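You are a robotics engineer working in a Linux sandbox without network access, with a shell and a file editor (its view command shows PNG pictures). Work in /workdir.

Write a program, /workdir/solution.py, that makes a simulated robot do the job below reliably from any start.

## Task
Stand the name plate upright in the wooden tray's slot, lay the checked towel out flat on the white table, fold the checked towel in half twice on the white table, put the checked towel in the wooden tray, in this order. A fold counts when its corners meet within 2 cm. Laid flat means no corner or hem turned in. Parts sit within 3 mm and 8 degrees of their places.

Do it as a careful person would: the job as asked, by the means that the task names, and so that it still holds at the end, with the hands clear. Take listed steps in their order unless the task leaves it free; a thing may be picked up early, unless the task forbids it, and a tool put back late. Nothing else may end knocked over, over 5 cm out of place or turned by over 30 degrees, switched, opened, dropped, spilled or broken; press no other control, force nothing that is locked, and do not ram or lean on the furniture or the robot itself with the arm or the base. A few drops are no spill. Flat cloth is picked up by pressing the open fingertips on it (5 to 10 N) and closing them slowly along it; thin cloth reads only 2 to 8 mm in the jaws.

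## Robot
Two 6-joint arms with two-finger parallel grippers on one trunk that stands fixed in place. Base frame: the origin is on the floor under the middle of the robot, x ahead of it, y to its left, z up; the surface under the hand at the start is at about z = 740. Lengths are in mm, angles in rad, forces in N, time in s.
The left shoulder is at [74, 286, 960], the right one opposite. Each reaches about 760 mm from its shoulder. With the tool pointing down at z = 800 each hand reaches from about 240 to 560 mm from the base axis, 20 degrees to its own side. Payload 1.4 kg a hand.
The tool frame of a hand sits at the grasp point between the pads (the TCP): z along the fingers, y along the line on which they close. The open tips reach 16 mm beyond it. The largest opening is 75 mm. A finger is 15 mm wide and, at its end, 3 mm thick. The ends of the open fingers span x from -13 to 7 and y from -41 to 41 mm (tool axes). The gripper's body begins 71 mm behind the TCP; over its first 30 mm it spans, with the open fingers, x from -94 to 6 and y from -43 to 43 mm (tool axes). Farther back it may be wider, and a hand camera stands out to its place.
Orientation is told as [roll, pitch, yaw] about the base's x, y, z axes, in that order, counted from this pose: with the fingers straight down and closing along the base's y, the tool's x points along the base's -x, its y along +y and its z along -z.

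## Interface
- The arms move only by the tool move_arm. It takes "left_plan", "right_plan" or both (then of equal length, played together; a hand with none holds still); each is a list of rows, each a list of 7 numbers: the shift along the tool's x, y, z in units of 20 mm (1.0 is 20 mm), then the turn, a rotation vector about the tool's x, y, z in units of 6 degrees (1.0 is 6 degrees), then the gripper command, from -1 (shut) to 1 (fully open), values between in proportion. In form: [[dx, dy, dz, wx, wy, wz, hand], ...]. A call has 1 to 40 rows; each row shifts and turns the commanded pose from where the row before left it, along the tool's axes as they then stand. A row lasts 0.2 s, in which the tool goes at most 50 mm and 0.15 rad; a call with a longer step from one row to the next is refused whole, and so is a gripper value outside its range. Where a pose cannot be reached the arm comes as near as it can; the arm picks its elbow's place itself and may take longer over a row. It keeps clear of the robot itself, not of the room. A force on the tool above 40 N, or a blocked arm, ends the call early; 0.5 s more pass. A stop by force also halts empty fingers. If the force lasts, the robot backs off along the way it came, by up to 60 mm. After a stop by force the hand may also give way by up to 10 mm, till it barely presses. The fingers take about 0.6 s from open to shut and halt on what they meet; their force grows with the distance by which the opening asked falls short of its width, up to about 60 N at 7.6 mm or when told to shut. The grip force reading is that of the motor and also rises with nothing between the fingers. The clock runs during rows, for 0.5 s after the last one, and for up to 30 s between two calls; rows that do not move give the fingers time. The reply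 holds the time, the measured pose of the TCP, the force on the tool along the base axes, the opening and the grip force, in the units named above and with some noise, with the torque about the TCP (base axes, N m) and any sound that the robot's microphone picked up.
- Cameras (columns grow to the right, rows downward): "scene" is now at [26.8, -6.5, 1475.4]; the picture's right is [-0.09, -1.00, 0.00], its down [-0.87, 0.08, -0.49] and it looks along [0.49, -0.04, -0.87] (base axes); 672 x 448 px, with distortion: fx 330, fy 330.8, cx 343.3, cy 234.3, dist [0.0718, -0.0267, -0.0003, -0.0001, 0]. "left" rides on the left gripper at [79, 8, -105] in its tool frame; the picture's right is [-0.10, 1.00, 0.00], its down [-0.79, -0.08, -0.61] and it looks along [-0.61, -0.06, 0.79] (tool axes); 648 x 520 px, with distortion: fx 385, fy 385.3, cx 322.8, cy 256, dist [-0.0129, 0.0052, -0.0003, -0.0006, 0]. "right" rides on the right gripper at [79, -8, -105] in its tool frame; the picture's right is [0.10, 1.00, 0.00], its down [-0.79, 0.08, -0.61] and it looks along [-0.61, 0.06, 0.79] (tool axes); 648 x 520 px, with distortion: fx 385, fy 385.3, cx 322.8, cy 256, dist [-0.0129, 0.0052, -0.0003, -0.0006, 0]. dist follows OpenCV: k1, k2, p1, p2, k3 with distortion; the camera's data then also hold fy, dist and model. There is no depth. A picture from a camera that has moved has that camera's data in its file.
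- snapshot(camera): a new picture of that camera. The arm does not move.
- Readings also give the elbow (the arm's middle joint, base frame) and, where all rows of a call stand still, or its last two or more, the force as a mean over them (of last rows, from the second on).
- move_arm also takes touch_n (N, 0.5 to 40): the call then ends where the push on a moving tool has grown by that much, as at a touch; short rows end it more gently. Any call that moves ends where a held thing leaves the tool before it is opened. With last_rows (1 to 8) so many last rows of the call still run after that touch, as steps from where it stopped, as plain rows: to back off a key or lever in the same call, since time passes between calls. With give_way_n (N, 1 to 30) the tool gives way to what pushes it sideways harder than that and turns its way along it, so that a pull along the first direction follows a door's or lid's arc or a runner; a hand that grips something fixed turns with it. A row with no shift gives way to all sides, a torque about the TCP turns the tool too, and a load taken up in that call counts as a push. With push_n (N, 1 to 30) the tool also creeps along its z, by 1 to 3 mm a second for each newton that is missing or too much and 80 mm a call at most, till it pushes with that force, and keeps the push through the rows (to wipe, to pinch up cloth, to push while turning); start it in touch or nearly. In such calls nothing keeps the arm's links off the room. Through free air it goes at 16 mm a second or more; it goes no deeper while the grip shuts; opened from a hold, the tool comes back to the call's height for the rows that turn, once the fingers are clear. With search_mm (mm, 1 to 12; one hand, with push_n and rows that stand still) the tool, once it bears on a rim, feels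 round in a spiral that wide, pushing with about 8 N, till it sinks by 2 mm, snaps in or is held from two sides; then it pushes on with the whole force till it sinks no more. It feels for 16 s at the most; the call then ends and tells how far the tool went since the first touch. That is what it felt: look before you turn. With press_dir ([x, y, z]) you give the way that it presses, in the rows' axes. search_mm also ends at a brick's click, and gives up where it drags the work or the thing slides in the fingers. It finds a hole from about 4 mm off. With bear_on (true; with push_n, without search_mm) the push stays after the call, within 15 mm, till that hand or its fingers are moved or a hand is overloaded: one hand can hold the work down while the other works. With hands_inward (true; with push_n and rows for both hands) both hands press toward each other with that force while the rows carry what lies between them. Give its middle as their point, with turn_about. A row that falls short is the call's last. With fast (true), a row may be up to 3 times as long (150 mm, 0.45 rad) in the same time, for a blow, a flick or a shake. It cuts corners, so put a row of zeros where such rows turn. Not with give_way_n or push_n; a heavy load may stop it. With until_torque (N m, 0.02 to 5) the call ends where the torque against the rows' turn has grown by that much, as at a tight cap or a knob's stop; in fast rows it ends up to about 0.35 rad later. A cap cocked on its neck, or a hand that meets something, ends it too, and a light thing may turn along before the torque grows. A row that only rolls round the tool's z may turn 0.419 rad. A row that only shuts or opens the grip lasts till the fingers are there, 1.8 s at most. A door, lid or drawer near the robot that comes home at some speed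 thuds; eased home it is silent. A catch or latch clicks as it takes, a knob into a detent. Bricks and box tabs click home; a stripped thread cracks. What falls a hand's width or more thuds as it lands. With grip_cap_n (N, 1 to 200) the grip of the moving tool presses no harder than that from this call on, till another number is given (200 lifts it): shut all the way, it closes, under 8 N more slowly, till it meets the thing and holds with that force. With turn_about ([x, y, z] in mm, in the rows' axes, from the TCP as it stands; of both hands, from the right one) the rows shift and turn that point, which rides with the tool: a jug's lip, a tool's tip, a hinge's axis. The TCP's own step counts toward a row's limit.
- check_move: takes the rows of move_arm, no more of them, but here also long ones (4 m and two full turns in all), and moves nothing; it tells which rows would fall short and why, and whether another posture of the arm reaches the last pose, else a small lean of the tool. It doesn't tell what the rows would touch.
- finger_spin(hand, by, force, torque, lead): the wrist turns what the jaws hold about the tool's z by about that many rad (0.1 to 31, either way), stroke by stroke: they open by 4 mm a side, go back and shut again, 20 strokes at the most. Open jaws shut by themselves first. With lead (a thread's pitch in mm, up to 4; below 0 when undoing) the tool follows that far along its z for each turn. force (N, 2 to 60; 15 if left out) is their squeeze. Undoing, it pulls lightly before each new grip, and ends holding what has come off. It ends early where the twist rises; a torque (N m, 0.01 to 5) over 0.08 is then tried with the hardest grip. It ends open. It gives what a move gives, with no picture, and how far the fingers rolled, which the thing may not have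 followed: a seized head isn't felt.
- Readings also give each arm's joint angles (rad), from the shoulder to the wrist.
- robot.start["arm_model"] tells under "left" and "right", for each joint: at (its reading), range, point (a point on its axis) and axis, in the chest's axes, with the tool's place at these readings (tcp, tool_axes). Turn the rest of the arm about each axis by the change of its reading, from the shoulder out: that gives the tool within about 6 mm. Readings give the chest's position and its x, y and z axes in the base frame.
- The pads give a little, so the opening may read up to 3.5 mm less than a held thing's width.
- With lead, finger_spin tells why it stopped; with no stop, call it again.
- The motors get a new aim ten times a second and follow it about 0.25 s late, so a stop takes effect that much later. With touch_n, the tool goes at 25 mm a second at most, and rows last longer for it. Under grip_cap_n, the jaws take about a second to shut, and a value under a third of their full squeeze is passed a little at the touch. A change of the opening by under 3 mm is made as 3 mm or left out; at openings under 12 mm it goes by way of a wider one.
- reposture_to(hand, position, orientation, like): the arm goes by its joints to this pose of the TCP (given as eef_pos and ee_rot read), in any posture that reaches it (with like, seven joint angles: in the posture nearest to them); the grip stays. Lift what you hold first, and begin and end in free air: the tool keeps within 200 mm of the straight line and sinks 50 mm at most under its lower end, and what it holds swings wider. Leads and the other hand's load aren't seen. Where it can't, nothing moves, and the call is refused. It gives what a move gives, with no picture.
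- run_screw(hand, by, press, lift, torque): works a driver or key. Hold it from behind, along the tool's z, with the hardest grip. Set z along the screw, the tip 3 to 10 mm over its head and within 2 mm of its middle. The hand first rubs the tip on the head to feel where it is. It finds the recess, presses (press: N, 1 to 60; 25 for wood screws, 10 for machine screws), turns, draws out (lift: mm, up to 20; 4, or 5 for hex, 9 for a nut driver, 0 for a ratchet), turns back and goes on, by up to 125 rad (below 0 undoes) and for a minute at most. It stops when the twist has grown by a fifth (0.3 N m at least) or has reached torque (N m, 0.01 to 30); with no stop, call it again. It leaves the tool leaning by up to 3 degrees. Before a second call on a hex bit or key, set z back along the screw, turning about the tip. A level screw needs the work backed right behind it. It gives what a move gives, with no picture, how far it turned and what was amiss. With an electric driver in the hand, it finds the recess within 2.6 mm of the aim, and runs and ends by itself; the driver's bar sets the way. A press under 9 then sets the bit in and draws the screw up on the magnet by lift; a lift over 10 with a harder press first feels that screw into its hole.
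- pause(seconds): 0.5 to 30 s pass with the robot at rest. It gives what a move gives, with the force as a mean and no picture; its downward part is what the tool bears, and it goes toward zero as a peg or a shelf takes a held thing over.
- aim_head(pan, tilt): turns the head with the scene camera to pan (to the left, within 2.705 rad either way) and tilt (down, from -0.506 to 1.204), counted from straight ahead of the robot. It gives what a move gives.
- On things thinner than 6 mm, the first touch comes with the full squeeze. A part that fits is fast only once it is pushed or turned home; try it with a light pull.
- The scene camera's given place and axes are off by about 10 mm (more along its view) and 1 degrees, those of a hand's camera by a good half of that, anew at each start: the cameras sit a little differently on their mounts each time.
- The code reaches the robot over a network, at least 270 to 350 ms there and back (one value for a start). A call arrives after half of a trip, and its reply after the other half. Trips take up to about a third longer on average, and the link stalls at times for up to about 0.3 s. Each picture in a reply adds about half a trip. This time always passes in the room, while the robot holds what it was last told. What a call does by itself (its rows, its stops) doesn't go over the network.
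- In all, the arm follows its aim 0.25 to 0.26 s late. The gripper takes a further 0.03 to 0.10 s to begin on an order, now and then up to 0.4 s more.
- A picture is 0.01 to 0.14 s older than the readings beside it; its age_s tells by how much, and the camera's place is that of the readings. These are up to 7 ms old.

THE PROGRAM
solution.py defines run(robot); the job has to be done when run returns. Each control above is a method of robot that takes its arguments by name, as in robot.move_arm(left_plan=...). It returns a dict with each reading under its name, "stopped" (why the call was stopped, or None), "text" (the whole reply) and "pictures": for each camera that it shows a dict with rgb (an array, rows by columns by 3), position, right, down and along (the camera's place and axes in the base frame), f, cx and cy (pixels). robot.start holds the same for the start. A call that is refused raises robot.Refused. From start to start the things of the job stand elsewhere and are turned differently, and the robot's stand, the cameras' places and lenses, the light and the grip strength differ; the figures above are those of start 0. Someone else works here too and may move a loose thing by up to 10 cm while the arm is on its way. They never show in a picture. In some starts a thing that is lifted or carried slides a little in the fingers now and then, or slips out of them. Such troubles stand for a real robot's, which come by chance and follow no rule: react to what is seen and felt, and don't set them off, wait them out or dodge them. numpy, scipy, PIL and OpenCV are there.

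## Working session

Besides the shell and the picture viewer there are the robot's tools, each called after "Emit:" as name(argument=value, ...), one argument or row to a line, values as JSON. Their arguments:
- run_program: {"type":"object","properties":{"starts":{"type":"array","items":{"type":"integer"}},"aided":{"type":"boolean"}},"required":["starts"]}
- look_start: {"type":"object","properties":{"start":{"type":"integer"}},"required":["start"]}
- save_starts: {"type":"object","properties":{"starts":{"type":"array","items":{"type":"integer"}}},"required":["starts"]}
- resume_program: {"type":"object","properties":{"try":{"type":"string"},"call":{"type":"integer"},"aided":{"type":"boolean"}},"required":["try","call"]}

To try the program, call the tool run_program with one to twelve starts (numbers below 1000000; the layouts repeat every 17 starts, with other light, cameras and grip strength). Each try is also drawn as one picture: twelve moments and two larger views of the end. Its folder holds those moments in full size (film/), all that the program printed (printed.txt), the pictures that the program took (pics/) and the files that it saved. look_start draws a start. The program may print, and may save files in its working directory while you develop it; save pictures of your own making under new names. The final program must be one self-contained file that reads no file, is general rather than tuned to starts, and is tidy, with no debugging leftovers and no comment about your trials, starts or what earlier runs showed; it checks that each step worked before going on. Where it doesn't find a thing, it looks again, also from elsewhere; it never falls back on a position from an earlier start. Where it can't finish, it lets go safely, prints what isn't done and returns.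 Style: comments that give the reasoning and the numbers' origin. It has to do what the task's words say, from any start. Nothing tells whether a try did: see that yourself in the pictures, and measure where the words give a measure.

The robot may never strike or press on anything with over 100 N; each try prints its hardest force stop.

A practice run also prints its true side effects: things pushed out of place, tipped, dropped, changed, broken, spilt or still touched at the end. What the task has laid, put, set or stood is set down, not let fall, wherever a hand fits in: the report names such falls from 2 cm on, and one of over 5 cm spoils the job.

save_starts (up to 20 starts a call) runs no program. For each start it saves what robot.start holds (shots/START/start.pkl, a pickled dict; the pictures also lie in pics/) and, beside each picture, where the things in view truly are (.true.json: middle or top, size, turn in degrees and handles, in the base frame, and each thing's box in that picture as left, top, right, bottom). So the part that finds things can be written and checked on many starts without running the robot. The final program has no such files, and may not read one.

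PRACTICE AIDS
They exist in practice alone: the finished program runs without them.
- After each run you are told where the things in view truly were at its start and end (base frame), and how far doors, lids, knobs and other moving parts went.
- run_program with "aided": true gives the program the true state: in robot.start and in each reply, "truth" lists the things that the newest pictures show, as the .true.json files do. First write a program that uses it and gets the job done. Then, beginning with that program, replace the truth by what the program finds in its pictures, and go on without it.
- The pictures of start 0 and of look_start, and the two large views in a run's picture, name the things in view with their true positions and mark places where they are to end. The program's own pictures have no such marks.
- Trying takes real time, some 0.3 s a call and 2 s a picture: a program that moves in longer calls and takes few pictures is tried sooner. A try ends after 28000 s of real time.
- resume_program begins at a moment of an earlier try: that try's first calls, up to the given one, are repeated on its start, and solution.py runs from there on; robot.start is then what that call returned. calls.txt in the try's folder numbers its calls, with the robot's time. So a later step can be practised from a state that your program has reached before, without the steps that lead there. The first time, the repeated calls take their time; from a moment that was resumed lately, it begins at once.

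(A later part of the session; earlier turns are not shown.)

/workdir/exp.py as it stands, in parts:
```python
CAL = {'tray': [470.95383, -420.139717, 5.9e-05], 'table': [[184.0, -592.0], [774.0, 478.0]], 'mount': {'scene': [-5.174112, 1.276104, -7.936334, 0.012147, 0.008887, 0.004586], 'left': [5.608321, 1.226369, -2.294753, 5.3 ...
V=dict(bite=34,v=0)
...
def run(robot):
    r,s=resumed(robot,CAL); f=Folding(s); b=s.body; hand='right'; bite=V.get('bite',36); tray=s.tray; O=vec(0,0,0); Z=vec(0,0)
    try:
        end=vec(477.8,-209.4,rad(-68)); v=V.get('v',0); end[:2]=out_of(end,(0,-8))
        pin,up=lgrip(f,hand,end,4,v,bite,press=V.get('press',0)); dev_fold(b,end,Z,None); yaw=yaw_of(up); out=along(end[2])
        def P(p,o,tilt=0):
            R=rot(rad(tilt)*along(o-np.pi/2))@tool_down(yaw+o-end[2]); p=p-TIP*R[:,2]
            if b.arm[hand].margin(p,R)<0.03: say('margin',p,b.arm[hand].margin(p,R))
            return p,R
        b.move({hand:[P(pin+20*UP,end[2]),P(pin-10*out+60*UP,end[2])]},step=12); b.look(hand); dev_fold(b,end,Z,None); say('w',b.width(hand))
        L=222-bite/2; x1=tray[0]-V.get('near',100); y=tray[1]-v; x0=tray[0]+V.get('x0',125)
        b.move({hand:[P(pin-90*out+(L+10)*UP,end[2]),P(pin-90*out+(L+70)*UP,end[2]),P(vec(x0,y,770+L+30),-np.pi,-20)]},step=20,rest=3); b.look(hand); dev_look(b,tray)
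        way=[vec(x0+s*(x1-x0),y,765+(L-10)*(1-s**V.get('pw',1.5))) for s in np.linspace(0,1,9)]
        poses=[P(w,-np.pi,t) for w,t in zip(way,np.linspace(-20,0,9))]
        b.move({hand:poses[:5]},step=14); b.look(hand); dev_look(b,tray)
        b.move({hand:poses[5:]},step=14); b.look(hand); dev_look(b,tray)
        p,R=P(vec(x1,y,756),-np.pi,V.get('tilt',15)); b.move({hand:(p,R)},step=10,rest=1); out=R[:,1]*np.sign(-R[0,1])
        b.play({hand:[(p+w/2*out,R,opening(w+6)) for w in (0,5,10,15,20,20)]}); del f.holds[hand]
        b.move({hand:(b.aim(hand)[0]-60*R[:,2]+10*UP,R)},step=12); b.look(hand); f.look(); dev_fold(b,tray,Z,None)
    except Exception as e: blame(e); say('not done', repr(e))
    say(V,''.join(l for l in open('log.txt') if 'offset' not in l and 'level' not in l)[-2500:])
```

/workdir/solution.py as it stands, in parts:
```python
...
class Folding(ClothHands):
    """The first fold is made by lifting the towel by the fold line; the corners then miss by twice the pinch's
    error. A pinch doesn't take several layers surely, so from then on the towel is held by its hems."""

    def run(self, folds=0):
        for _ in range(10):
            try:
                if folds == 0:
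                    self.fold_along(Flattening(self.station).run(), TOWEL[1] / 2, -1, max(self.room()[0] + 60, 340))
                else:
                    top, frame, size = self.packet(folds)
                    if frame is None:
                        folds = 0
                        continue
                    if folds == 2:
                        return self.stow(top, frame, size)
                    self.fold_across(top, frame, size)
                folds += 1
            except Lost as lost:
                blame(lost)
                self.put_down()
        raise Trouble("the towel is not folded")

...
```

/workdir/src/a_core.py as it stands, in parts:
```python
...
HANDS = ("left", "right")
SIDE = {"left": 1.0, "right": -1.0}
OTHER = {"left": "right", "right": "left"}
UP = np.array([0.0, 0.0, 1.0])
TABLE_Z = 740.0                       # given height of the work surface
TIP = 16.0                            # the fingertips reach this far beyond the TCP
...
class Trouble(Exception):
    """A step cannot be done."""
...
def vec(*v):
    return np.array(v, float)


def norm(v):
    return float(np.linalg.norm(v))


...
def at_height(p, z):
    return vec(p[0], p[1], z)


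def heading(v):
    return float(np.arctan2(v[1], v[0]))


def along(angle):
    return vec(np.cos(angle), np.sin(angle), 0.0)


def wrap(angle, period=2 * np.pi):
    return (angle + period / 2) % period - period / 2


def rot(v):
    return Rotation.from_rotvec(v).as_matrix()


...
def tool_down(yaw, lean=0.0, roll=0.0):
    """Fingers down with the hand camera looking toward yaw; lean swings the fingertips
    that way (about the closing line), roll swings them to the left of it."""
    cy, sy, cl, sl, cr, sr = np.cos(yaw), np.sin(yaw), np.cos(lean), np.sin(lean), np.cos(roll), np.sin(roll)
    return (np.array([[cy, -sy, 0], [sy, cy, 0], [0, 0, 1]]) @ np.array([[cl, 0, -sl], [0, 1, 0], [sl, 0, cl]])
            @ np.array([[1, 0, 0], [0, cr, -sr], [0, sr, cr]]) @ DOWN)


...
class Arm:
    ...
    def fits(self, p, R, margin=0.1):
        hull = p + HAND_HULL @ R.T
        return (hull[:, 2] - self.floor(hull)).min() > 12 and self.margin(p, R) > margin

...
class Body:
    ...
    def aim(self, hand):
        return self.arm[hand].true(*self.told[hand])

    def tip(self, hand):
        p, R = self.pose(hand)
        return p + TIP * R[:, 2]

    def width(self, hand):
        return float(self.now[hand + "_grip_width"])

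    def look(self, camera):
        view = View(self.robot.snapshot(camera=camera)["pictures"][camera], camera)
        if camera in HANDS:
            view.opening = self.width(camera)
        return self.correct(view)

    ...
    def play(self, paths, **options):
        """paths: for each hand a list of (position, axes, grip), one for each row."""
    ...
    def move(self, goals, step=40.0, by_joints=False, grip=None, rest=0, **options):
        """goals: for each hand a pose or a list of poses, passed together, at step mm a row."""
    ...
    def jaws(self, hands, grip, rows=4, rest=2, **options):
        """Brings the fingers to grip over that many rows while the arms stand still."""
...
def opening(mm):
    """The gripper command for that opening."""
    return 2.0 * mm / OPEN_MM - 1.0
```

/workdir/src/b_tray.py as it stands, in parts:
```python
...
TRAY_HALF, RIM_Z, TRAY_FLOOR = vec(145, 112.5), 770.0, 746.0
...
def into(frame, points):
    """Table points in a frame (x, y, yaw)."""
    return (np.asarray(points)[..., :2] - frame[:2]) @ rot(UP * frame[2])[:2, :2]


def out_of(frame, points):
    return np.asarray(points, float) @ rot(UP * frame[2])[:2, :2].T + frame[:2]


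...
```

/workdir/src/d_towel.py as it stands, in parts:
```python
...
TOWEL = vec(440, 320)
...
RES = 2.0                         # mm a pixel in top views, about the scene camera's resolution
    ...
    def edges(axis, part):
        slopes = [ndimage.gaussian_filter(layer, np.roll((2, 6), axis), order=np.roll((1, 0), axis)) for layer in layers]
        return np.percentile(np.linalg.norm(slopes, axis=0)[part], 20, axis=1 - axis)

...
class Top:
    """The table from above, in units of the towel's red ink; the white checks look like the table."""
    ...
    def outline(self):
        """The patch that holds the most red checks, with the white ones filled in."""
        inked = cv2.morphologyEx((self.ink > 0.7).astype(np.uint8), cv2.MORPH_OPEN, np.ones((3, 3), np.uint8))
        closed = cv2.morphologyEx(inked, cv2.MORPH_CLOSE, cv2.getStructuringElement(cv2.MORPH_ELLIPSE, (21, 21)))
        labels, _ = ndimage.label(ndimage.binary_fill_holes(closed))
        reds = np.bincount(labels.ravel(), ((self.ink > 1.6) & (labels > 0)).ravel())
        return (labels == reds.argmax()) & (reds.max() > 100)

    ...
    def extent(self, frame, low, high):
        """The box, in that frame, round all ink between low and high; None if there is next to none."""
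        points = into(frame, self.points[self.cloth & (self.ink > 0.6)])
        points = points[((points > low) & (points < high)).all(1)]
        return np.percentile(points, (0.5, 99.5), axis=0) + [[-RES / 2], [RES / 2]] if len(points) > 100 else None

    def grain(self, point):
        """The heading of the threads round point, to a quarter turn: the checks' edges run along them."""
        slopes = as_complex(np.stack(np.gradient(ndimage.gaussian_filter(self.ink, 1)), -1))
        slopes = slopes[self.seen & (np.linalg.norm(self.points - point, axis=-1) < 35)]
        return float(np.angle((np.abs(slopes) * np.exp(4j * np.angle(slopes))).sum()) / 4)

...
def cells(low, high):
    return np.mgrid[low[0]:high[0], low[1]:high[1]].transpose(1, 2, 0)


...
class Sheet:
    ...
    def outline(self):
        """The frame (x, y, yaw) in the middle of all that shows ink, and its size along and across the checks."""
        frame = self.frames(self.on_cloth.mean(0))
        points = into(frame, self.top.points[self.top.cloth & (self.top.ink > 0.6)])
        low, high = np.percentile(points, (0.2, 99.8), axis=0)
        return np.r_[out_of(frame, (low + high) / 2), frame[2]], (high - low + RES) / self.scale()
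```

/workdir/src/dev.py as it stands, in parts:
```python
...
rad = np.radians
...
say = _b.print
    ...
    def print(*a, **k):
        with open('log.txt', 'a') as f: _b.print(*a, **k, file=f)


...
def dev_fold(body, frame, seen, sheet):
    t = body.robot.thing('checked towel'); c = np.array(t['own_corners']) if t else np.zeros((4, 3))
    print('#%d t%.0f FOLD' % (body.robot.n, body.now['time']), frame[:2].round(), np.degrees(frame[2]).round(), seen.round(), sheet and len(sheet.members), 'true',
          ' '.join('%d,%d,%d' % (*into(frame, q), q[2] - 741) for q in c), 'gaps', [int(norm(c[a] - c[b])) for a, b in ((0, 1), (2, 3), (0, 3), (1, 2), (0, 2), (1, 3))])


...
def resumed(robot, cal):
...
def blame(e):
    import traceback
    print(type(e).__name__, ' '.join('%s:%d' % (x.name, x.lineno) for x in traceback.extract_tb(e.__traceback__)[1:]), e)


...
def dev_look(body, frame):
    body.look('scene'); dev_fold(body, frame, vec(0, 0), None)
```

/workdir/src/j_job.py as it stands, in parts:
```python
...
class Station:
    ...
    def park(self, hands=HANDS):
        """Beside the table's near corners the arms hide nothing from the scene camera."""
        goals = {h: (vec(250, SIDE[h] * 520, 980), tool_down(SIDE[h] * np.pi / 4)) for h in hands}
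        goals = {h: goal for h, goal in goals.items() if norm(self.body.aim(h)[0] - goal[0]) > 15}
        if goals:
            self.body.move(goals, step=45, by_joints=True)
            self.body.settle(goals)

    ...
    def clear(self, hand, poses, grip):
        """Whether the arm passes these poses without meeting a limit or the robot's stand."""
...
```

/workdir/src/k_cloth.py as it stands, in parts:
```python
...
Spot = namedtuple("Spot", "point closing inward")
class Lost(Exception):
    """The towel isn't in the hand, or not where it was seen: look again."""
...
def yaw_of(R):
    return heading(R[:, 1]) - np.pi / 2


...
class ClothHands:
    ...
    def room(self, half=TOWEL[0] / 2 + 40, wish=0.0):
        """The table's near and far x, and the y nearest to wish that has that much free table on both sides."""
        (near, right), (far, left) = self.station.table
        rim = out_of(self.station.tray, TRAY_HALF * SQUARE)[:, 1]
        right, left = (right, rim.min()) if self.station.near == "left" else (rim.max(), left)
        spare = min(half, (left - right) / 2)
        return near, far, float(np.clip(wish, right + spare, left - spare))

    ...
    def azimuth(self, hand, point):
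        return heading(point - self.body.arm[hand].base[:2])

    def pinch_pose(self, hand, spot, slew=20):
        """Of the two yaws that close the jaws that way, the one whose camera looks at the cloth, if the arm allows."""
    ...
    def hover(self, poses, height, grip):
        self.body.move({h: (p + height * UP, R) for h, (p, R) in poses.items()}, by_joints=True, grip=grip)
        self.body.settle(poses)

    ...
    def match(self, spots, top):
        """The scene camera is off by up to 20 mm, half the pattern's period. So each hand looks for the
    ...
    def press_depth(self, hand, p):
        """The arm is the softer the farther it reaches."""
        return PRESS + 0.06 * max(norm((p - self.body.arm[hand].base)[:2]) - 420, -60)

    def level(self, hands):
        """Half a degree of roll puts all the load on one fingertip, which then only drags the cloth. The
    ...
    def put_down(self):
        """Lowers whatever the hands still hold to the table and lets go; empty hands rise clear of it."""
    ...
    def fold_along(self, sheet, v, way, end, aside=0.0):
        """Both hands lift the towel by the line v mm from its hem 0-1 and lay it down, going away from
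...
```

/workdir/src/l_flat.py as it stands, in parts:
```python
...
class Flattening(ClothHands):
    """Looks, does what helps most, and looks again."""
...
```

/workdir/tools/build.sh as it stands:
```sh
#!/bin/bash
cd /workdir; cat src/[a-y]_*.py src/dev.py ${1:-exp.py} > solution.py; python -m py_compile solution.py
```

View /workdir/tmp/a.png

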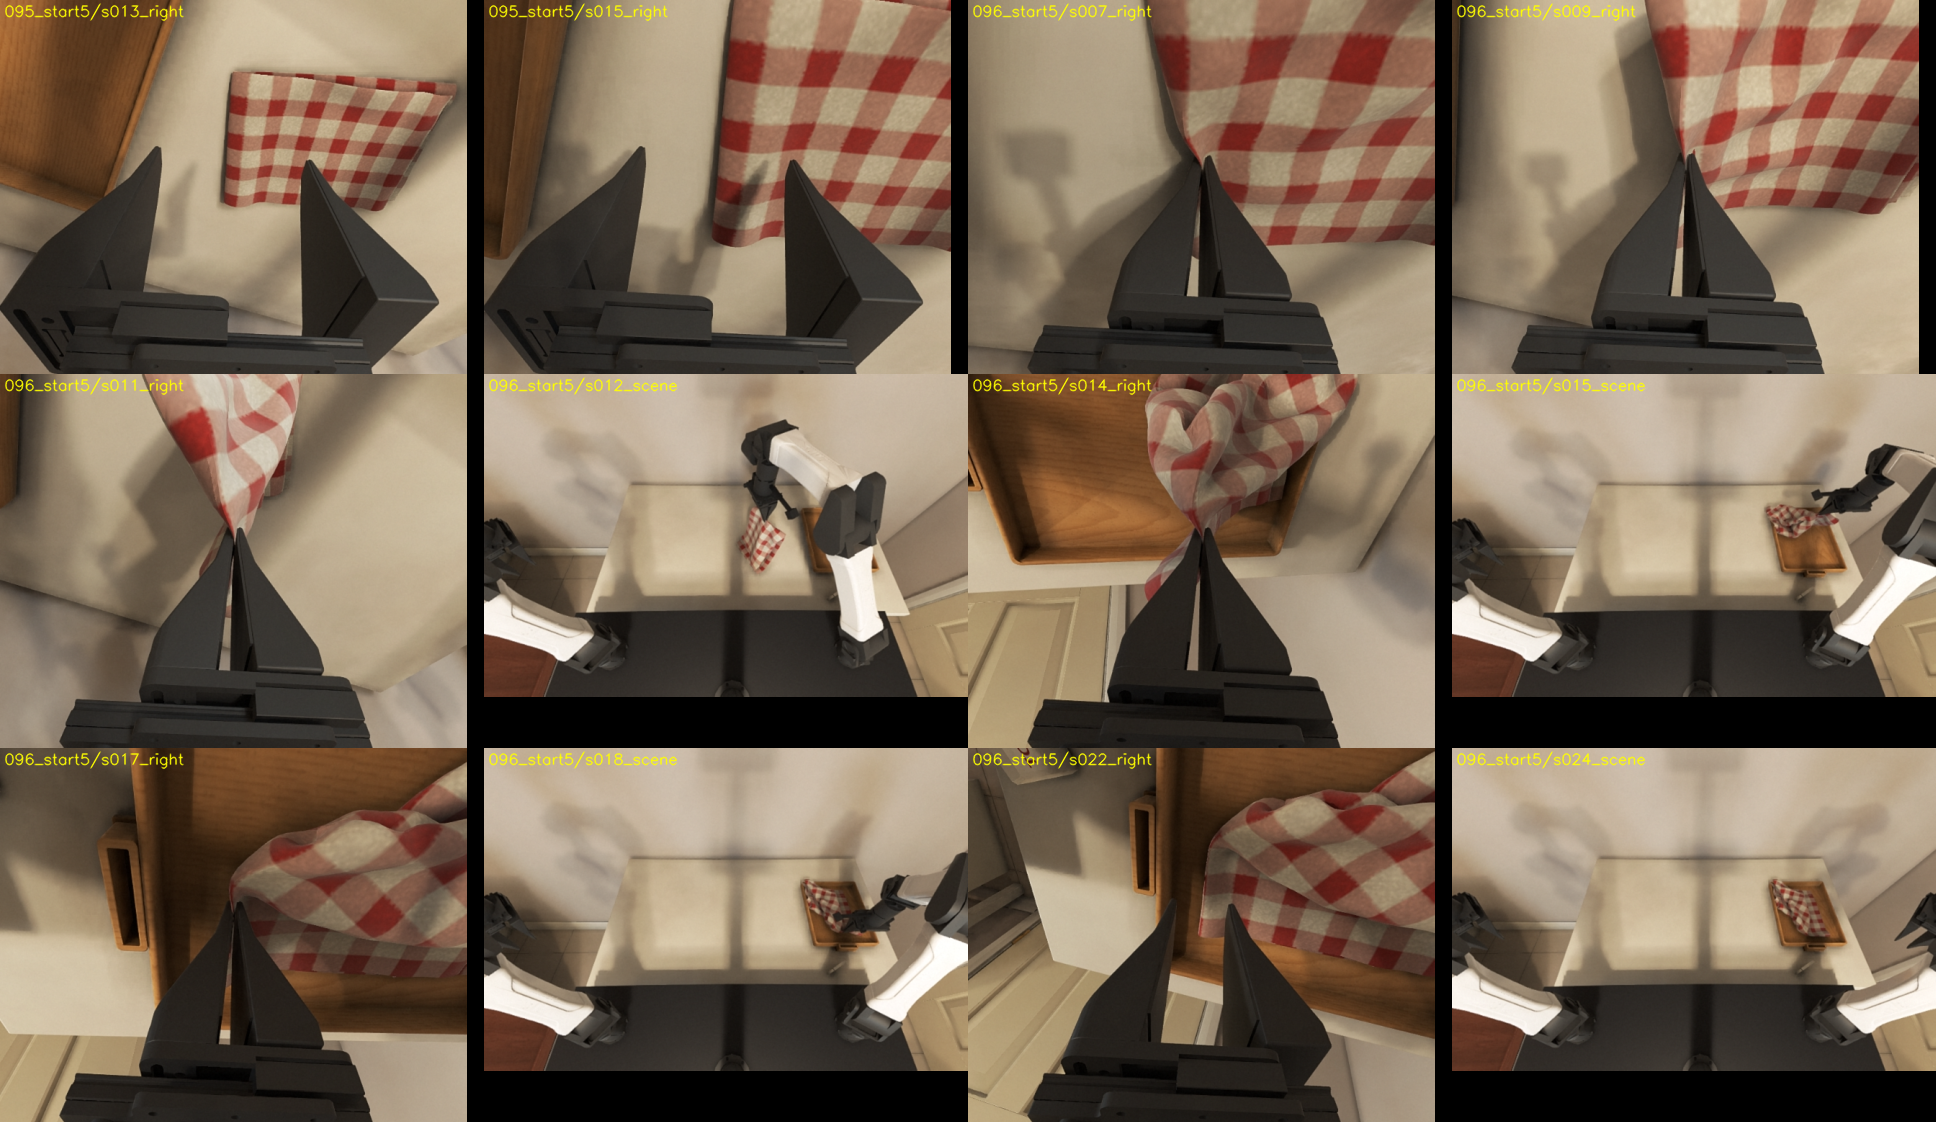

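```bash
cd /workdir; cat src/j_job.py; sed -n 1,60p src/b_tray.py; grep -n "^def \|^class " src/b_tray.py src/c_plate.py
```

```text
# ---------------------------------------------------------------- the robot at the table

PRESS = 16.0               # the soft arm turns this overtravel into the 5 to 10 N that a pinch needs
HEAD_TILT = 1.05           # with the head straight, the scene camera then sees the whole table


class Station:
    """The robot with calibrated cameras, and where the tray stands."""

    def __init__(self, robot):
        self.robot, self.body = robot, Body(robot)
        self.tray = self.table = self.near = self.surveyed = None

    def park(self, hands=HANDS):
        """Beside the table's near corners the arms hide nothing from the scene camera."""
        goals = {h: (vec(250, SIDE[h] * 520, 980), tool_down(SIDE[h] * np.pi / 4)) for h in hands}
        goals = {h: goal for h, goal in goals.items() if norm(self.body.aim(h)[0] - goal[0]) > 15}
        if goals:
            self.body.move(goals, step=45, by_joints=True)
            self.body.settle(goals)

    def hand_view(self, hand, tip, yaw, lean=0.0):
        pose = self.body.arm[hand].reach(tip, np.radians(yaw), np.radians(lean))
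        if pose is None:
            return None
        self.body.move({hand: pose}, step=45, by_joints=True, grip=1.0)
        return self.body.look(hand)

    def head_view(self, pan=0.0):
        self.robot.aim_head(pan=float(pan), tilt=HEAD_TILT)
        return self.body.look("scene")

    def find_tray(self):
        """With the head straight first, then turned to either side."""
        for pan in (0.0, -0.6, 0.6, -0.3):
            view = self.head_view(pan)
            tray = tray_pose(view)
            if tray is not None:
                return tray, view
        raise Trouble("the wooden tray is not to be seen")

    def survey(self):
        """Shows the tray to all three cameras and calibrates them on it. Turning the head brings the
        tray to the part of the scene picture where the towel will be."""
        self.park()
        for _ in range(3):
            tray, first = self.find_tray()
            x, y, side = tray[0], tray[1], np.sign(tray[1])
            self.near = "left" if side > 0 else "right"
            far = OTHER[self.near]
            views = [first] + [self.head_view(heading(tray) + side * turn) for turn in (-0.1, 0.45)]
            self.robot.aim_head(pan=0.0, tilt=HEAD_TILT)
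            views += [self.hand_view(far, vec(min(x - 110, 380), side * min(abs(y) - 340, 40), 880), 0),   # for the fingertips
                      self.hand_view(far, vec(min(x - 130, 370), side * min(abs(y) - 170, 130), 1020), side * 50, 10),
                      self.hand_view(far, vec(min(x - 20, 450), side * min(abs(y) - 220, 130), 980), side * 90, 15)]
            self.park([far])
            views += [self.hand_view(self.near, vec(x - 110, y - side * 300, 880), -side * 10),
                      self.hand_view(self.near, vec(x - 80, y - side * 50, 930), side * 90),
                      self.hand_view(self.near, vec(x - 130, y, 840), 0, -15),
                      self.hand_view(self.near, vec(x - 130, y, 950), 0)]
            self.park([self.near])
            if norm((self.find_tray()[0] - tray) * (1, 1, 150)) > 5:
                continue                                    # it was moved meanwhile
            self.surveyed = [view for view in views if view is not None], tray
            self.tray, agreeing = calibrate(self.body, *self.surveyed)
            if len(agreeing) >= 6 and len(set(agreeing)) == 3:
                self.table = find_table(self.body.correct(first), self.tray)
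                return
        raise Trouble("the cameras do not agree on the tray")

    def look_at_table(self, holding=()):
        """The table from above, with the free hands out of the way. The tray may have been moved."""
        self.park([hand for hand in HANDS if hand not in holding])
        view = self.body.look("scene")
        tray = None if holding else tray_pose(view)
        if tray is not None:
            self.tray = tray
        return Top(view, self.table, self.tray)

    def feel_table(self):
        """A pinch needs both fingertips level within a degree, which the cameras alone don't give. So
        each hand bears on the bare table with one fingertip and then the other, in two directions."""
        body, touches = self.body, []
        for hand in HANDS:
            base = body.arm[hand].base[:2]
            for _ in range(3):
                spots = self.look_at_table().bare(70)
                spots = spots[(np.linalg.norm(spots - base, axis=1) < 450) & (spots[:, 0] > 280)]
                if not len(spots):
                    break
                spot = spots[np.linalg.norm(spots - vec(420, SIDE[hand] * 150), axis=1).argmin()]
                felt = []
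                for yaw in (0.0, -SIDE[hand] * np.pi / 2):
                    for side in (-1, 1):
                        R = tool_down(yaw, 0.0, side * np.radians(-5))
                        p = at_height(spot, TABLE_Z) - TIP * R[:, 2]
                        if side < 0:
                            body.move({hand: (p + 45 * UP, R)}, by_joints=True, grip=1.0)
                        body.move({hand: [(p + 12 * UP, R)] * (side < 0) + [(p - PRESS * UP, R)]}, step=9, rest=2)
                        felt.append((hand, side, body.reading(hand)))
                    body.move({hand: (p + 60 * UP, R)}, step=20)
                if np.linalg.norm(self.look_at_table().bare(50) - spot, axis=1).min() < 5:    # and it still is bare
                    touches += felt
                    break
        calibrate(body, *self.surveyed, touches)

    def clear(self, hand, poses, grip):
        """Whether the arm passes these poses without meeting a limit or the robot's stand."""
        if min(self.body.arm[hand].margin(*pose) for pose in poses) < 0.1:
            return False
        rows, (p0, R0) = [], self.body.told[hand]
        for p, R in (self.body.arm[hand].read(*pose) for pose in poses):
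            rows.append([float(v) for v in np.r_[R0.T @ (p - p0) / ROW_MM, rotvec(R0.T @ R) / ROW_RAD, grip]])
            p0, R0 = p, R
        return "fall short" not in self.robot.check_move(**{hand + "_plan": rows})["text"]


# ---------------------------------------------------------------- step 1: the name plate

SURE = 0.55                # the lettering scores 0.7 to 0.9, other things under 0.4
PAD = vec(-3, 0, 8)        # the middle of the pads' last 16 mm, tool axes
PLATE_GRIP = vec(0, 0, 16)     # 12 mm under the top edge: the fingertips stay above the slot's box
SPARE = vec(3, 0, 0)           # room for the last corrections


class PlateWork:
    """The plate is held by its two narrow edges: so the hand gets to it even under the stand's
    overhang, and its camera sees the plate's foot and the slot together."""

    def __init__(self, station):
        self.station, self.body, self.hand = station, station.body, station.near

    def run(self):
        plate = None
        for _ in range(5):
            held, plate = self.pick_up(plate or self.search()), None
            if held is None:
                continue
            if abs(held[1][0, 2]) > np.sin(np.radians(19)):
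                plate = self.stand_down(held)       # the camera sees it edge-on: take it anew in the open
            elif self.insert(held):
                return
        raise Trouble("the name plate does not stand in its slot")

    def search(self):
        """Looks along the strip before the tray, then along the rest of the table."""
        x, y, side = self.station.tray[0], self.station.tray[1], SIDE[self.hand]
        for back, aside in ((110, 110), (110, 20), (110, -70), (150, 60), (150, -30), (60, 200), (150, 200),
                            (110, -160), (0, 110), (0, 200), (110, 300), (0, 300), (110, 400), (0, 400)):
            view = self.station.hand_view(self.hand, vec(max(x - back, 270), y - side * aside, 865), side * 90)
            score, plate = (0, None) if view is None else Lettering(view).find()
            if score > SURE:
                facing_ahead = self.body.arm[self.hand].reach(self.body.tip(self.hand) + 10 * UP, 0.0, -0.2)
                self.body.move({self.hand: facing_ahead}, by_joints=True)
                return plate
        raise Trouble("the name plate is not to be seen")

    def pose_at(self, plate, lean, away, up):
        """The grasp pose with that lean (degrees), shifted away from the robot and up; None if the
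        arm can't get there."""
        yaw = wrap(heading(plate[1][:, 1]) - self.station.tray[2], np.pi) + self.station.tray[2]
        R = tool_down(yaw, np.radians(lean))
        p = plate[0] + plate[1] @ PLATE_GRIP - R @ PAD + vec(away, 0, up)
        way = [p + vec(50, 0, 30), p - 30 * R[:, 2] - SPARE, p - SPARE]
        return (p, R) if self.station.clear(self.hand, [(point, R) for point in way], 1.0) else None

    def look_closely(self, plate):
        """From the robot's side or, where the stand is in the way, from behind."""
        for option in ((-15, 10, 37), (-39, 64, 30), (0, 0, 38)):
            pose = self.pose_at(plate, *option)
            if pose is not None:
                way = [(pose[0] + (40, 0, 20), pose[1])] if norm(self.body.aim(self.hand)[0] - pose[0]) > 70 else []
                self.body.move({self.hand: way + [pose]}, step=30, by_joints=True, rest=1)
                score, seen = Lettering(self.body.look(self.hand)).find()
                print("hover %.2f" % score, seen and seen[0] - plate[0])
                if score > SURE:
                    return seen
        return None

    def shift(self, by, **options):
        p, R = self.body.aim(self.hand)
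        self.body.move({self.hand: (p + by, R)}, **options)

    def pick_up(self, plate):
        """Returns the plate's pose in tool axes, or None if it isn't in the hand."""
        body, hand = self.body, self.hand
        for _ in range(3):                          # till two looks agree: the plate may be moved meanwhile
            before, plate = plate, self.look_closely(plate)
            if plate is None:
                self.shift(vec(40, 0, 25))
                return None
            if norm(plate[0] - before[0]) < 10:
                break
        # Leaning the hand away from the robot, and taking the plate lower, keeps it clear of the stand.
        options = (-15, 0, 0), (-15, 4, 0), (-33, 0, -8), (-39, 4, -16), (-5, 0, 0), (10, 0, 0)
        poses = (self.pose_at(plate, *option) for option in options)
        p, R = next((pose for pose in poses if pose is not None), (None, None))
        if p is None:
            raise Trouble("the name plate is out of reach")
        body.approach(hand, (p, R), -R[:, 2], (36, 27, 0))
        body.jaws([hand], opening(2 * PLATE_HALF[0] - 10), rows=8)
        body.jaws([hand], -1.0, rows=1, rest=1)
        p, R = body.pose(hand)
        held = R.T @ (plate[0] - p) * (1, 0, 1), R.T @ plate[1]
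        if not self.holding():
            body.jaws([hand], 1.0)
        self.shift(-42 * R[:, 2], step=12)
        if not self.holding():
            self.shift(vec(40, 0, 20))
            return None
        return held

    def holding(self):
        return abs(self.body.width(self.hand) - 2 * PLATE_HALF[0] + 1.5) < 4

    def carry_pose(self, held, foot, yaw):
        """The hand's pose that holds the plate upright across yaw, with its foot's middle at foot."""
        across = heading((self.body.pose(self.hand)[1] @ held[1])[:, 1])
        R = rot(UP * (across + wrap(yaw - across, np.pi) - np.pi / 2)) @ held[1].T
        return foot + PLATE_HALF[2] * UP - R @ held[0], R

    def let_go(self):
        """Stops pressing, opens, and draws the fingers out along their length."""
        (p, R), (aim, _) = self.body.pose(self.hand), self.body.aim(self.hand)
        self.shift((p - aim) * (1, 1, 0.7))
        self.body.jaws([self.hand], 1.0)
        self.shift(-45 * R[:, 2], step=15)

    def stand_down(self, held):
        """Stands the plate on the table in front of the slot and returns its pose."""
        tray = self.station.tray
        foot = np.r_[out_of(tray, (BOX_X - 38, 0)), TABLE_Z]
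        goal = self.carry_pose(held, foot, tray[2])
        self.body.move({self.hand: (goal[0] + 38 * UP, goal[1])}, step=15)
        self.body.approach(self.hand, goal, UP, (12, 6, -7))
        self.let_go()
        return standing_plate(*foot[:2], tray[2] - np.pi / 2)

    def sight(self, held):
        """Holds the plate just behind the slot, where one picture shows both: the camera's errors then
        cancel. Returns the plate's pose in the hand and the slot's, or None for the slot."""
        body, hand, tray = self.body, self.hand, self.station.tray
        mouth = np.r_[out_of(tray, (BOX_X, 0)), BOX_Z]
        for behind in (36, 44):
            body.move({hand: self.carry_pose(held, mouth + behind * along(tray[2]) + 14 * UP, tray[2])}, step=20, rest=1)
            view = body.look(hand)
            p, R = view.tool
            plate, slot = find_held_plate(view, (p + R @ held[0], R @ held[1])), find_slot(view, tray)
            print("slot", slot and (slot[0] - mouth, np.degrees(slot[1] - tray[2]).round(1)), "plate", plate and (R.T @ (plate[0] - p) - held[0], np.degrees(rotvec(held[1].T @ R.T @ plate[1]))))
            if plate is not None:
                held = R.T @ (plate[0] - p), R.T @ plate[1]
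                if slot is not None:
                    break
        return held, slot

    def enter(self, held, slot):
        """Lowers the plate into the slot; True if it is in. From 9 mm on it can't topple any more,
        and pulling it out askew could lift the light tray."""
        body, hand = self.body, self.hand
        goal = self.carry_pose(held, *slot)
        body.move({hand: (goal[0] + 17 * UP, goal[1])}, step=12)
        body.approach(hand, goal, UP, (12, 8, 4))
        print("off", body.pose(hand)[0] - goal[0])

        def depth():
            return goal[0][2] - body.pose(hand)[0][2]

        # The soft arm turns 8 mm of overtravel into about 4 N: light enough to slide the foot about on the rim.
        self.shift(-12 * UP, step=3, rest=1)
        p, R = body.aim(hand)
        print("depth %.1f" % depth())
        for aside in (0, 3.5, -3.5):
            if depth() < 4:
                sweep = [(p + rot(UP * slot[1]) @ vec(ahead, aside, 0), R) for ahead in (-5, 5, 0)]
                body.move({hand: sweep}, step=1.2, rest=1)
                print("sweep %.1f" % depth())
        if depth() >= 4:
            self.shift(-(SLOT_DEPTH - 2) * UP, step=4, rest=1)
        print("in %.1f" % depth())
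        return depth() > 9

    def insert(self, held):
        body, hand = self.body, self.hand
        for _ in range(5):
            held, slot = self.sight(held)
            if not self.holding():
                return False
            if slot is None:                          # the tray has been moved
                self.shift(80 * UP)
                self.station.park([hand])
                self.station.tray = self.station.find_tray()[0]
                body.move({hand: self.carry_pose(held, at_height(self.station.tray, 880) - (110, 0, 0),
                                                 self.station.tray[2])}, by_joints=True)
            elif self.enter(held, slot):
                self.let_go()
                return self.seated(slot)
            else:
                body.move({hand: self.carry_pose(held, slot[0] + 16 * UP, slot[1])}, step=8)
        raise Trouble("the name plate does not go into the slot")

    def seated(self, slot):
        """The lettering must show where it is when the plate stands on the slot's floor."""
        def pose_of(x, y, yaw):
            return vec(x, y, slot[0][2] - SLOT_DEPTH + PLATE_HALF[2]), rot(UP * yaw)

        lettering = Lettering(self.body.look(self.hand))
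        score, plate = lettering.refine(pose_of, np.r_[slot[0][:2], slot[1] - np.pi / 2])
        print("seated %.2f" % score, plate[0] - slot[0])
        return score > SURE and norm((plate[0] - slot[0])[:2]) < 6


# ---------------------------------------------------------------- the tray, and calibration on it

# Tray frame: origin in the middle of its floor, the slot's box on the -x wall. Sizes as measured.
TRAY_HALF, RIM_Z, TRAY_FLOOR = vec(145, 112.5), 770.0, 746.0
BOX_X, BOX_HALF, BOX_Z = -153.5, vec(8.8, 33), 770.5
SLOT_HALF, SLOT_DEPTH = vec(4.75, 28.75), 24.5
SQUARE = np.array([(1, 1), (1, -1), (-1, -1), (-1, 1)])
CAMERA_SPREAD = vec(6, 6, 8, 0.011, 0.011, 0.011)     # a hand camera's stated error: mm, rad
TOE = vec(0, 41, TIP)        # the outer edge of a fully open fingertip
APEX = vec(6, 1.2, TIP)      # the fingertip's corner that the hand camera sees; y counts from the pad


def into(frame, points):
    """Table points in a frame (x, y, yaw)."""
    return (np.asarray(points)[..., :2] - frame[:2]) @ rot(UP * frame[2])[:2, :2]


def out_of(frame, points):
    return np.asarray(points, float) @ rot(UP * frame[2])[:2, :2].T + frame[:2]


def tray_miss(view, rays, tray):
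    """By how many pixels these rays (camera axes) pass outside the tray: two boxes with rounded edges."""
    d = rays @ view.R.T
    fall = np.maximum(-d[:, 2], 0.05)
    run = d[:, :2] @ rot(UP * tray[2])[:2, :2]
    misses = []
    for centre, half, top, corner, bevel, foot in ((0, TRAY_HALF, RIM_Z, 8.5, 3.5, 2.0),
                                                   (BOX_X, BOX_HALF, BOX_Z, 2.5, 1.0, 0.0)):
        depth = (view.p[2] - np.linspace(TABLE_Z + bevel, top - bevel, 6)[:, None]) / fall
        points = into(tray, view.p + depth[..., None] * d) - vec(centre, 0)
        beyond = np.abs(points) - half + corner
        out = np.maximum(beyond, 0)
        length = np.linalg.norm(out, axis=-1)
        level = length + np.minimum(beyond.max(-1), 0) - corner + bevel + np.linspace(foot, 0, 6)[:, None]
        slant = (np.sign(points) * out * run).sum(-1) / np.maximum(length, 1e-6)
        misses.append(((level * fall / np.hypot(fall, slant) - bevel) / depth).min(0))
    return np.minimum(*misses) * view.K[0, 0]


def wood_outline(view, near=None):
    """Pixels on the tray's outline, or None. Its wood is about 0.45 yellower than the table."""
    red, yellow = view.hues()
    blue = view.rgb[..., 2]
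    pale = np.median(yellow[blue >= np.percentile(blue, 85)])
    labels, _ = ndimage.label(ndimage.binary_opening((yellow > pale + 0.3) & (red < 1.0), iterations=2))
    expected = np.zeros(red.shape, np.uint8)
    if near is not None:
        rim = np.c_[out_of(near, TRAY_HALF * SQUARE), [RIM_Z] * 4]
        cv2.fillConvexPoly(expected, view.project(rim).clip(-5000, 5000).astype(np.int32), 1)
        expected = cv2.dilate(expected, np.ones((41, 41), np.uint8))
    best, most = None, 0.0
    for k in np.flatnonzero(np.bincount(labels.ravel())[1:] > 1500) + 1:
        rows, columns = np.nonzero(labels == k)
        if near is None:        # a patch of the tray's size, within reach
            points = view.on_level(np.c_[columns, rows][::7], RIM_Z)[:, :2]
            centre = np.median(points, 0)
            fits = 250 < centre[0] < 800 and np.percentile(np.linalg.norm(points - centre, axis=1), 90) < norm(TRAY_HALF) + 20
src/b_tray.py:15:def into(frame, points):
src/b_tray.py:20:def out_of(frame, points):
src/b_tray.py:24:def tray_miss(view, rays, tray):
src/b_tray.py:43:def wood_outline(view, near=None):
src/b_tray.py:79:def apexes(view, width):
src/b_tray.py:84:def find_fingertips(views):
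src/b_tray.py:98:def camera_rays(view, pixels):
src/b_tray.py:102:def tray_pose(view, near=None):
src/b_tray.py:117:def calibrate(body, views, tray, touches=()):
src/c_plate.py:18:def sample(image, pixels):
src/c_plate.py:25:def likeness(a, b):
src/c_plate.py:31:def standing_plate(x, y, yaw):
src/c_plate.py:35:def lettering_middle(plate):
src/c_plate.py:39:class Lettering:
src/c_plate.py:93:def plate_corners(plate):
src/c_plate.py:98:def fit_outline(view, image, corners_of, spread, reaches):
src/c_plate.py:130:def find_slot(view, tray):
src/c_plate.py:143:def find_held_plate(view, guess):
```

```bash
cd /workdir && cp -r src old/src_096 && cat > src/m_fold.py <<'E'


# ---------------------------------------------------------------- steps 3 and 4: folding, and into the tray

FOLDED = {1: vec(437, 157), 2: vec(222, 164)}      # as measured: each fold's bend takes up a few mm
HALF = FOLDED[1][1] / 2
LAYER = 1.15             # the cloth's thickness, as felt
BITE = 39.0              # less than two checks of cloth slide under the finger instead of rising
GAP = 11.0               # the outer finger comes down this far beyond the hems
END_SPAN, END_LEAN = 124.0, np.radians(30)         # leaning apart, two grippers that face each other come this close


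def facing(end, back, z, span=END_SPAN, lean=END_LEAN, tilt=0.0):
    """Both hands' poses at an end of the folded towel: end is a frame in its middle with x pointing
    outward, the fingertips are back mm inside, and tilt swings them outward."""
    poses = {}
    for hand in HANDS:
        R = rot(tilt * along(end[2] - np.pi / 2)) @ tool_down(end[2] + SIDE[hand] * np.pi / 2, lean)
        poses[hand] = np.r_[out_of(end, (-back, -SIDE[hand] * span / 2)), z] - TIP * R[:, 2], R
    return poses


def jaw_pose(tip, R, out, width):
    """The pose in which the inner one of two fingertips, that far apart, is at tip."""
    return tip + width / 2 * R[:, 1] * np.sign(R[:, 1] @ out) - TIP * R[:, 2], R


class Folding(ClothHands):
    """The first fold is made by lifting the towel by the fold line; the corners then miss by twice the pinch's
    error. A pinch doesn't take several layers surely, so from then on the towel is held by its edges."""

    def run(self, folds=0):
        side = SIDE[self.station.near]
        for _ in range(14):
            try:
                if folds == 0:
                    self.fold_along(Flattening(self.station).run(), TOWEL[1] / 2, 1, max(self.room()[0] + 240, 480), -side * 180)
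                    folds, toward = 1, side * np.pi / 2
                    continue
                top, frame = self.packet(folds, toward if folds == 1 else 0.0)
                if frame is None:
                    folds = 0
                elif folds == 1:
                    toward = side * np.radians(140)
                    folds += self.fold_across(top, frame)
                elif self.stow(top, frame):
                    return
            except Lost as lost:
                blame(lost)
                self.put_down()
        raise Trouble("the towel is not folded")

    def packet(self, folds, toward):
        """The view, and the folded towel's frame, with x along its length and as near to that heading as can be;
        None for the frame if the size is wrong."""
        top = self.look()
        sheets = top.sheets()
        if not sheets:
            return top, None
        frame, size = sheets[0].outline()
        if size[0] < size[1]:
            frame, size = frame + (0, 0, np.pi / 2), size[::-1]
        frame[2] = toward + wrap(frame[2] - toward, np.pi)
        dev_fold(self.body, frame, size, sheets[0])
        return top, frame if (np.abs(size - FOLDED[folds]) < 22).all() else None

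    def slide(self, frame, goal, places, width):
        """Moves the towel from frame to goal under fingertips that press on these places of it. Cloth
        holds better on cloth than on the table, so the layers stay as they are."""
        body, ways = self.body, {}
        for hand, place in places.items():
            steps = [frame + s * (goal - frame) for s in np.linspace(0, 1, 7)]
            ahead = self.azimuth(hand, out_of(steps[3], place))
            yaw = ahead + wrap(steps[3][2] + np.pi / 2 - ahead, np.pi if len(places) > 1 else 1e-6) - steps[3][2]
            ways[hand] = [body.arm[hand].reach(at_height(out_of(step, place), TABLE_Z + 3), yaw + step[2], 0.0, True, 40) for step in steps]
            if not all(ways[hand]):
                raise OutOfReach
        pressed = {h: [(p - (self.press_depth(h, p) - 6) * UP, R) for p, R in way] for h, way in ways.items()}
        self.hover({h: way[0] for h, way in ways.items()}, 45, opening(width))
        body.move({h: [(way[0][0] + 12 * UP, way[0][1]), pressed[h][0]] for h, way in ways.items()}, step=9, rest=1)
        if width:                # it takes both fingertips to turn the towel with one hand
            self.level(places)
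        body.move({h: [(p, R @ way[0][1].T @ body.aim(h)[1]) for p, R in way] for h, way in pressed.items()}, step=12)
        body.move({h: (way[-1][0] + 60 * UP, way[-1][1]) for h, way in ways.items()}, step=14)

    def sight_end(self, end, back, slack):
        """Each hand's camera finds the corner on its side; returns the end's frame as they see it."""
        views = {hand: Top(self.body.look(hand), self.station.table, self.station.tray) for hand in HANDS}
        for reach in (slack, 18):
            turns = [wrap(close.grain(out_of(end, (-25, -SIDE[h] * 50))) - end[2], np.pi / 2) for h, close in views.items()]
            end, corners = end + (0, 0, np.mean(turns)), []
            for hand, close in views.items():
                sides = np.sort(-SIDE[hand] * vec(HALF - 45 - reach / 2, HALF + reach + 8))
                box = close.extent(end, (-back, sides[0]), (reach + 8, sides[1]))
                if box is None:
                    raise Lost
                corners.append(vec(box[1, 0], box[int(SIDE[hand] < 0), 1]))
            shift, run = np.mean(corners, 0), corners[1] - corners[0]
            print("   end", shift, run, np.degrees(turns), [out_of(end, c) for c in corners])
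            if np.abs(shift).max() > reach + 4 or abs(run[0]) > 25 or abs(run[1] - 2 * HALF) > 25:
                raise Lost
            end = np.r_[out_of(end, shift), end[2]]
        dev_fold(self.body, end, run, None)
        return end

    def take_edge(self, poses, out, layers, bite):
        """poses: where each hand's inner finger pins all layers. The outer one comes along the table and pushes their edges
        up against it. Till they have all begun to rise, the hand rolls so that this finger stays down."""
        body, wide = self.body, bite + GAP

        def rolled(R, width):
            return rot(np.arcsin(layers * LAYER / (max(width, bite - 20) + 3)) * np.cross(UP, out)) @ R

        def at(height):
            return {h: jaw_pose(p + TIP * R[:, 2] + (height or -self.press_depth(h, p)) * UP, rolled(R, wide), out, wide)
                    for h, (p, R) in poses.items()}

        body.move(at(25), step=15, grip=opening(wide), rest=1)
        body.move({h: [at(10)[h], at(None)[h]] for h in poses}, step=9, rest=1)
        self.level(poses)
        strokes = {}
        for hand, (_, upright) in poses.items():
            p, R = body.aim(hand)
            pin, R = p - jaw_pose(np.zeros(3), R, out, wide)[0], rolled(np.eye(3), wide).T @ R
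            strokes[hand] = [(*jaw_pose(pin, rolled(R, width), out, width), opening(width)) for width in np.r_[wide - 5:0:-5, 0, 0, 0]]
            self.holds[hand] = heading(-out) - yaw_of(upright)
        if body.play(strokes):
            body.jaws(poses, -1.0, rows=2)
        print("#%d edge" % body.robot.n, [(h[0], body.width(h), body.tip(h) - p - TIP * R[:, 2]) for h, (p, R) in poses.items()])

    def lay_edge(self, poses, out):
        """Lets go at these poses. Only the outer finger moves, and the cloth springs after it."""
        body = self.body
        body.move(poses, step=10, rest=1)
        tips = {hand: body.tip(hand) for hand in poses}
        body.play({h: [(*jaw_pose(p + TIP * R[:, 2], R, out, width), opening(width + body.width(h))) for width in (0, 5, 10, 15, 20, 24, 24)]
                   for h, (p, R) in poses.items()})
        self.holds.clear()
        body.move({h: (body.aim(h)[0] - 45 * R[:, 2] + 15 * UP, R) for h, (_, R) in poses.items()}, step=12)
        print("   laid", [(tips[h] - p - TIP * R[:, 2]) for h, (p, R) in poses.items()])
        return tips

    def pat(self, hand, points, ridge, z):
        """Presses the ridge that a grip has left; the fingertips stand in line with it."""
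        for point in points:
            p, R = self.pinch_pose(hand, Spot(point, ridge, self.azimuth(hand, point)), 30)
            p = p + (z - TABLE_Z) * UP
            self.body.move({hand: (p + 45 * UP, R)}, by_joints=True, grip=opening(36))
            self.body.move({hand: [(p + 20 * UP, R), (p - 12 * UP, R), (p - 12 * UP, R), (p + 45 * UP, R)]}, step=10)

    def carry_end(self, way, span, step):
        """way: frames with heights, for the middle between the fingertips. The hands gain reach by swinging them away from the robot."""
        body, goals = self.body, []
        for end, z in way:
            options = (facing(end, 0, z, span, tilt=-tilt) for tilt in np.radians(np.arange(0, 70, 5)))
            goals.append(next((poses for poses in options if all(body.arm[h].fits(*poses[h]) for h in HANDS)), None))
        if None in goals or body.move({h: [poses[h] for poses in goals] for h in HANDS}, step=step):
            raise Lost("carry_end %s" % (None in goals))
        if min(body.width(hand) for hand in HANDS) < 2.6:       # one doubled layer reads 2 mm, two read over 3
            raise Lost("thin %s" % [body.width(hand) for hand in HANDS])

    def fold_across(self, top, frame):
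        """Both hands hang the towel by one end and lay it down in a U, so that the held end lands the way it lay.
        Before that, the end is turned to where both reach it. Returns whether the fold is made."""
        body, near, side = self.body, self.room()[0], SIDE[self.station.near]
        end = np.r_[out_of(frame, (FOLDED[1][0] / 2, 0)), frame[2]]
        goal = vec(max(near + 105, 325), side * 10, side * np.radians(145))
        if abs(wrap(end[2] - goal[2])) > 0.25 or norm(end[:2] - goal[:2]) > 45:
            self.slide(end, goal, {self.station.near: (-55, 0), OTHER[self.station.near]: (-265, 0)}, 0)
            return False
        self.hover(facing(end, 15, TABLE_Z + 60, 195, np.radians(17)), 0, 1.0)
        end = self.sight_end(end, 70, 30)
        out, stack = along(end[2]), TABLE_Z + 2 * LAYER + 3          # a leaning fingertip touches with its edge
        self.take_edge(facing(end, BITE, stack), out, 2, BITE)
        span, hanging = END_SPAN - 8, FOLDED[1][0] - BITE
        held = np.r_[out_of(end, (-BITE, 0)), end[2]]
        self.carry_end([(held, stack + 20), (held - np.r_[20 * out[:2], 0], stack + 70)], span, 12)
        square = side * np.pi
        start = max(near + 15, 250)
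        self.carry_end([(vec(430, 0, square), 950), (vec(410, 0, square), TABLE_Z + hanging + 25),
                        (vec(start, 0, square), TABLE_Z + hanging + 25)], span, 20)
        # The hands outrun what they pay out, so the lower half is dragged straight by about 50 mm.
        self.carry_end([(vec(start + 355 * s, 0, square), TABLE_Z + 170 + (hanging - 160) * (1 - s ** 1.5)) for s in np.linspace(0, 1, 10)], span, 15)
        dev_look(body, vec(0, 0, 0))
        end, high = vec(start + 50, 0, square), vec(start + 355, 0, square)

        def arc(end, angles):
            goal = np.r_[out_of(end, (-V.get('short', 32), V.get('bias', 4) * side)), end[2]]
            return [(goal + (high - goal) * (1 - np.sin(a)), TABLE_Z + 12 + 158 * np.cos(a) ** 1.3) for a in np.radians(angles)]

        self.carry_end(arc(end, (13, 26, 39, 50)), span, 15)
        end = self.sight_end(end, 60, 40)
        self.carry_end(arc(end, (62, 74)), span, 15)
        goal, z = arc(end, [90])[0]
        tips = self.lay_edge(facing(goal, 0, z, span, tilt=np.radians(35)), along(end[2]))
        far = OTHER[self.station.near]
        self.station.park([self.station.near])
        body.look(far); dev_fold(body, end, vec(0, 0), None)
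        self.pat(far, out_of(goal, ((6, side * 48), (6, -side * 40))), end[2] + np.pi / 2, TABLE_Z + 4 * LAYER)
        body.look(far); dev_fold(body, end, vec(0, 0), None)
        return True

    def stow(self, top, frame):
        """Hanging free, the layers would fan out. So the hand on the tray's side lifts only the closed edge
        that faces the tray, and draws the towel in over the rim. Returns whether it has done so."""
        body, hand, tray = self.body, self.station.near, self.station.tray
        side, bite = SIDE[hand], V.get('bite', 46)
        place = into(tray, frame)
        goal = np.r_[out_of(tray, (V.get('gx', 5), -side * (TRAY_HALF[1] + HALF + 60))), tray[2]]
        if abs(place[0] - V.get('gx', 5)) > 14 or not 40 < -side * place[1] - TRAY_HALF[1] - HALF < 110 or abs(frame[2] - tray[2]) > 0.08:
            self.slide(frame, goal, {hand: (0, 0)}, 70)
            return False
        edge = np.r_[out_of(frame, (V.get('v', 0), side * FOLDED[2][1] / 2)), frame[2] + side * np.pi / 2]
        shifts, views = self.match({hand: Spot(edge[:2], edge[2], frame[2])}, top)
        edge[:2] += shifts[hand]
        box = views[hand].extent(edge, (-50, -35), (30, 35))
        if box is None:
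            raise Lost
        edge[:2] = out_of(edge, (box[1, 0], 0))
        dev_fold(body, edge, box[1], None)
        out, pin = along(edge[2]), np.r_[out_of(edge, (-bite, 0)), TABLE_Z + 4 * LAYER]
        p, upright = self.pinch_pose(hand, Spot(pin[:2], edge[2], frame[2]), 10)
        self.take_edge({hand: (p + 4 * LAYER * UP, upright)}, out, 4, bite)

        def pose(point, z, tilt):
            R = rot(np.radians(tilt) * np.cross(UP, out)) @ upright
            return at_height(point, z) - TIP * R[:, 2], R

        body.move({hand: [pose(pin, TABLE_Z + 18, 0), pose(pin, TABLE_Z + 45, 15)]}, step=12)
        close = Top(body.look(hand), self.station.table, self.station.tray)
        left = close.at(out_of(edge, cells((-12, -10), (-4, 10)) * RES)).mean()
        print("   left %.2f w %.1f" % (left, body.width(hand)))
        dev_fold(body, edge, vec(0, 0), None)
        h, roll = V.get('h', 68), V.get('roll', 35)
        way = [out_of(tray, (into(tray, pin)[0], side * y)) for y in (-TRAY_HALF[1] - 70, -70, 10, HALF - bite / 2 + V.get('more', 12))]
        body.move({hand: [pose(way[0], TABLE_Z + h, roll), pose(way[1], TABLE_Z + h, roll)]}, step=12)
        body.look(hand); dev_look(body, tray)
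        body.move({hand: [pose(way[2], TABLE_Z + h * 0.75, roll), pose(way[3], RIM_Z, roll * 0.7)]}, step=12)
        body.look(hand); dev_fold(body, tray, vec(0, 0), None)
        self.lay_edge({hand: pose(way[3], TRAY_FLOOR + 8, 0)}, out)
        body.look(hand)
        self.look()
        dev_fold(body, tray, vec(0, 0), None)
        return True
E
cat > tmp/eF.py <<'E'
def run(robot):
    r,s=resumed(robot,CAL); f=Folding(s); b=s.body; side=-1; a,z=V.get('a',0),V.get('z',3)
    try:
        if a==0:
            f.fold_along(f.look().sheets()[0], TOWEL[1] / 2, 1, max(f.room()[0] + 240, 480), -side * 180)
        if a<=1<=z:
            toward=side*rad(V.get('toward',100))
            for _ in range(3):
                top,frame=f.packet(1,toward); toward=side*rad(140)
                if f.fold_across(top,frame): break
        if z>=2:
            for _ in range(4):
                top,frame=f.packet(2,0.0)
                if z==2 or f.stow(top,frame): break
    except Exception as e: blame(e); say('not done', repr(e))
    say(V,''.join(l for l in open('log.txt') if 'offset' not in l and 'level' not in l)[-4000:])
E
cat > tools/f.sh <<'E'
#!/bin/bash
cd /workdir; (cat tmp/cal$1.py; echo "V=dict($2)"; cat tmp/eF.py) > exp.py; tools/build.sh; python -c "import solution"
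E
chmod +x tools/f.sh; tools/f.sh 57_5 "a=0"
```

```text
(no output)
```

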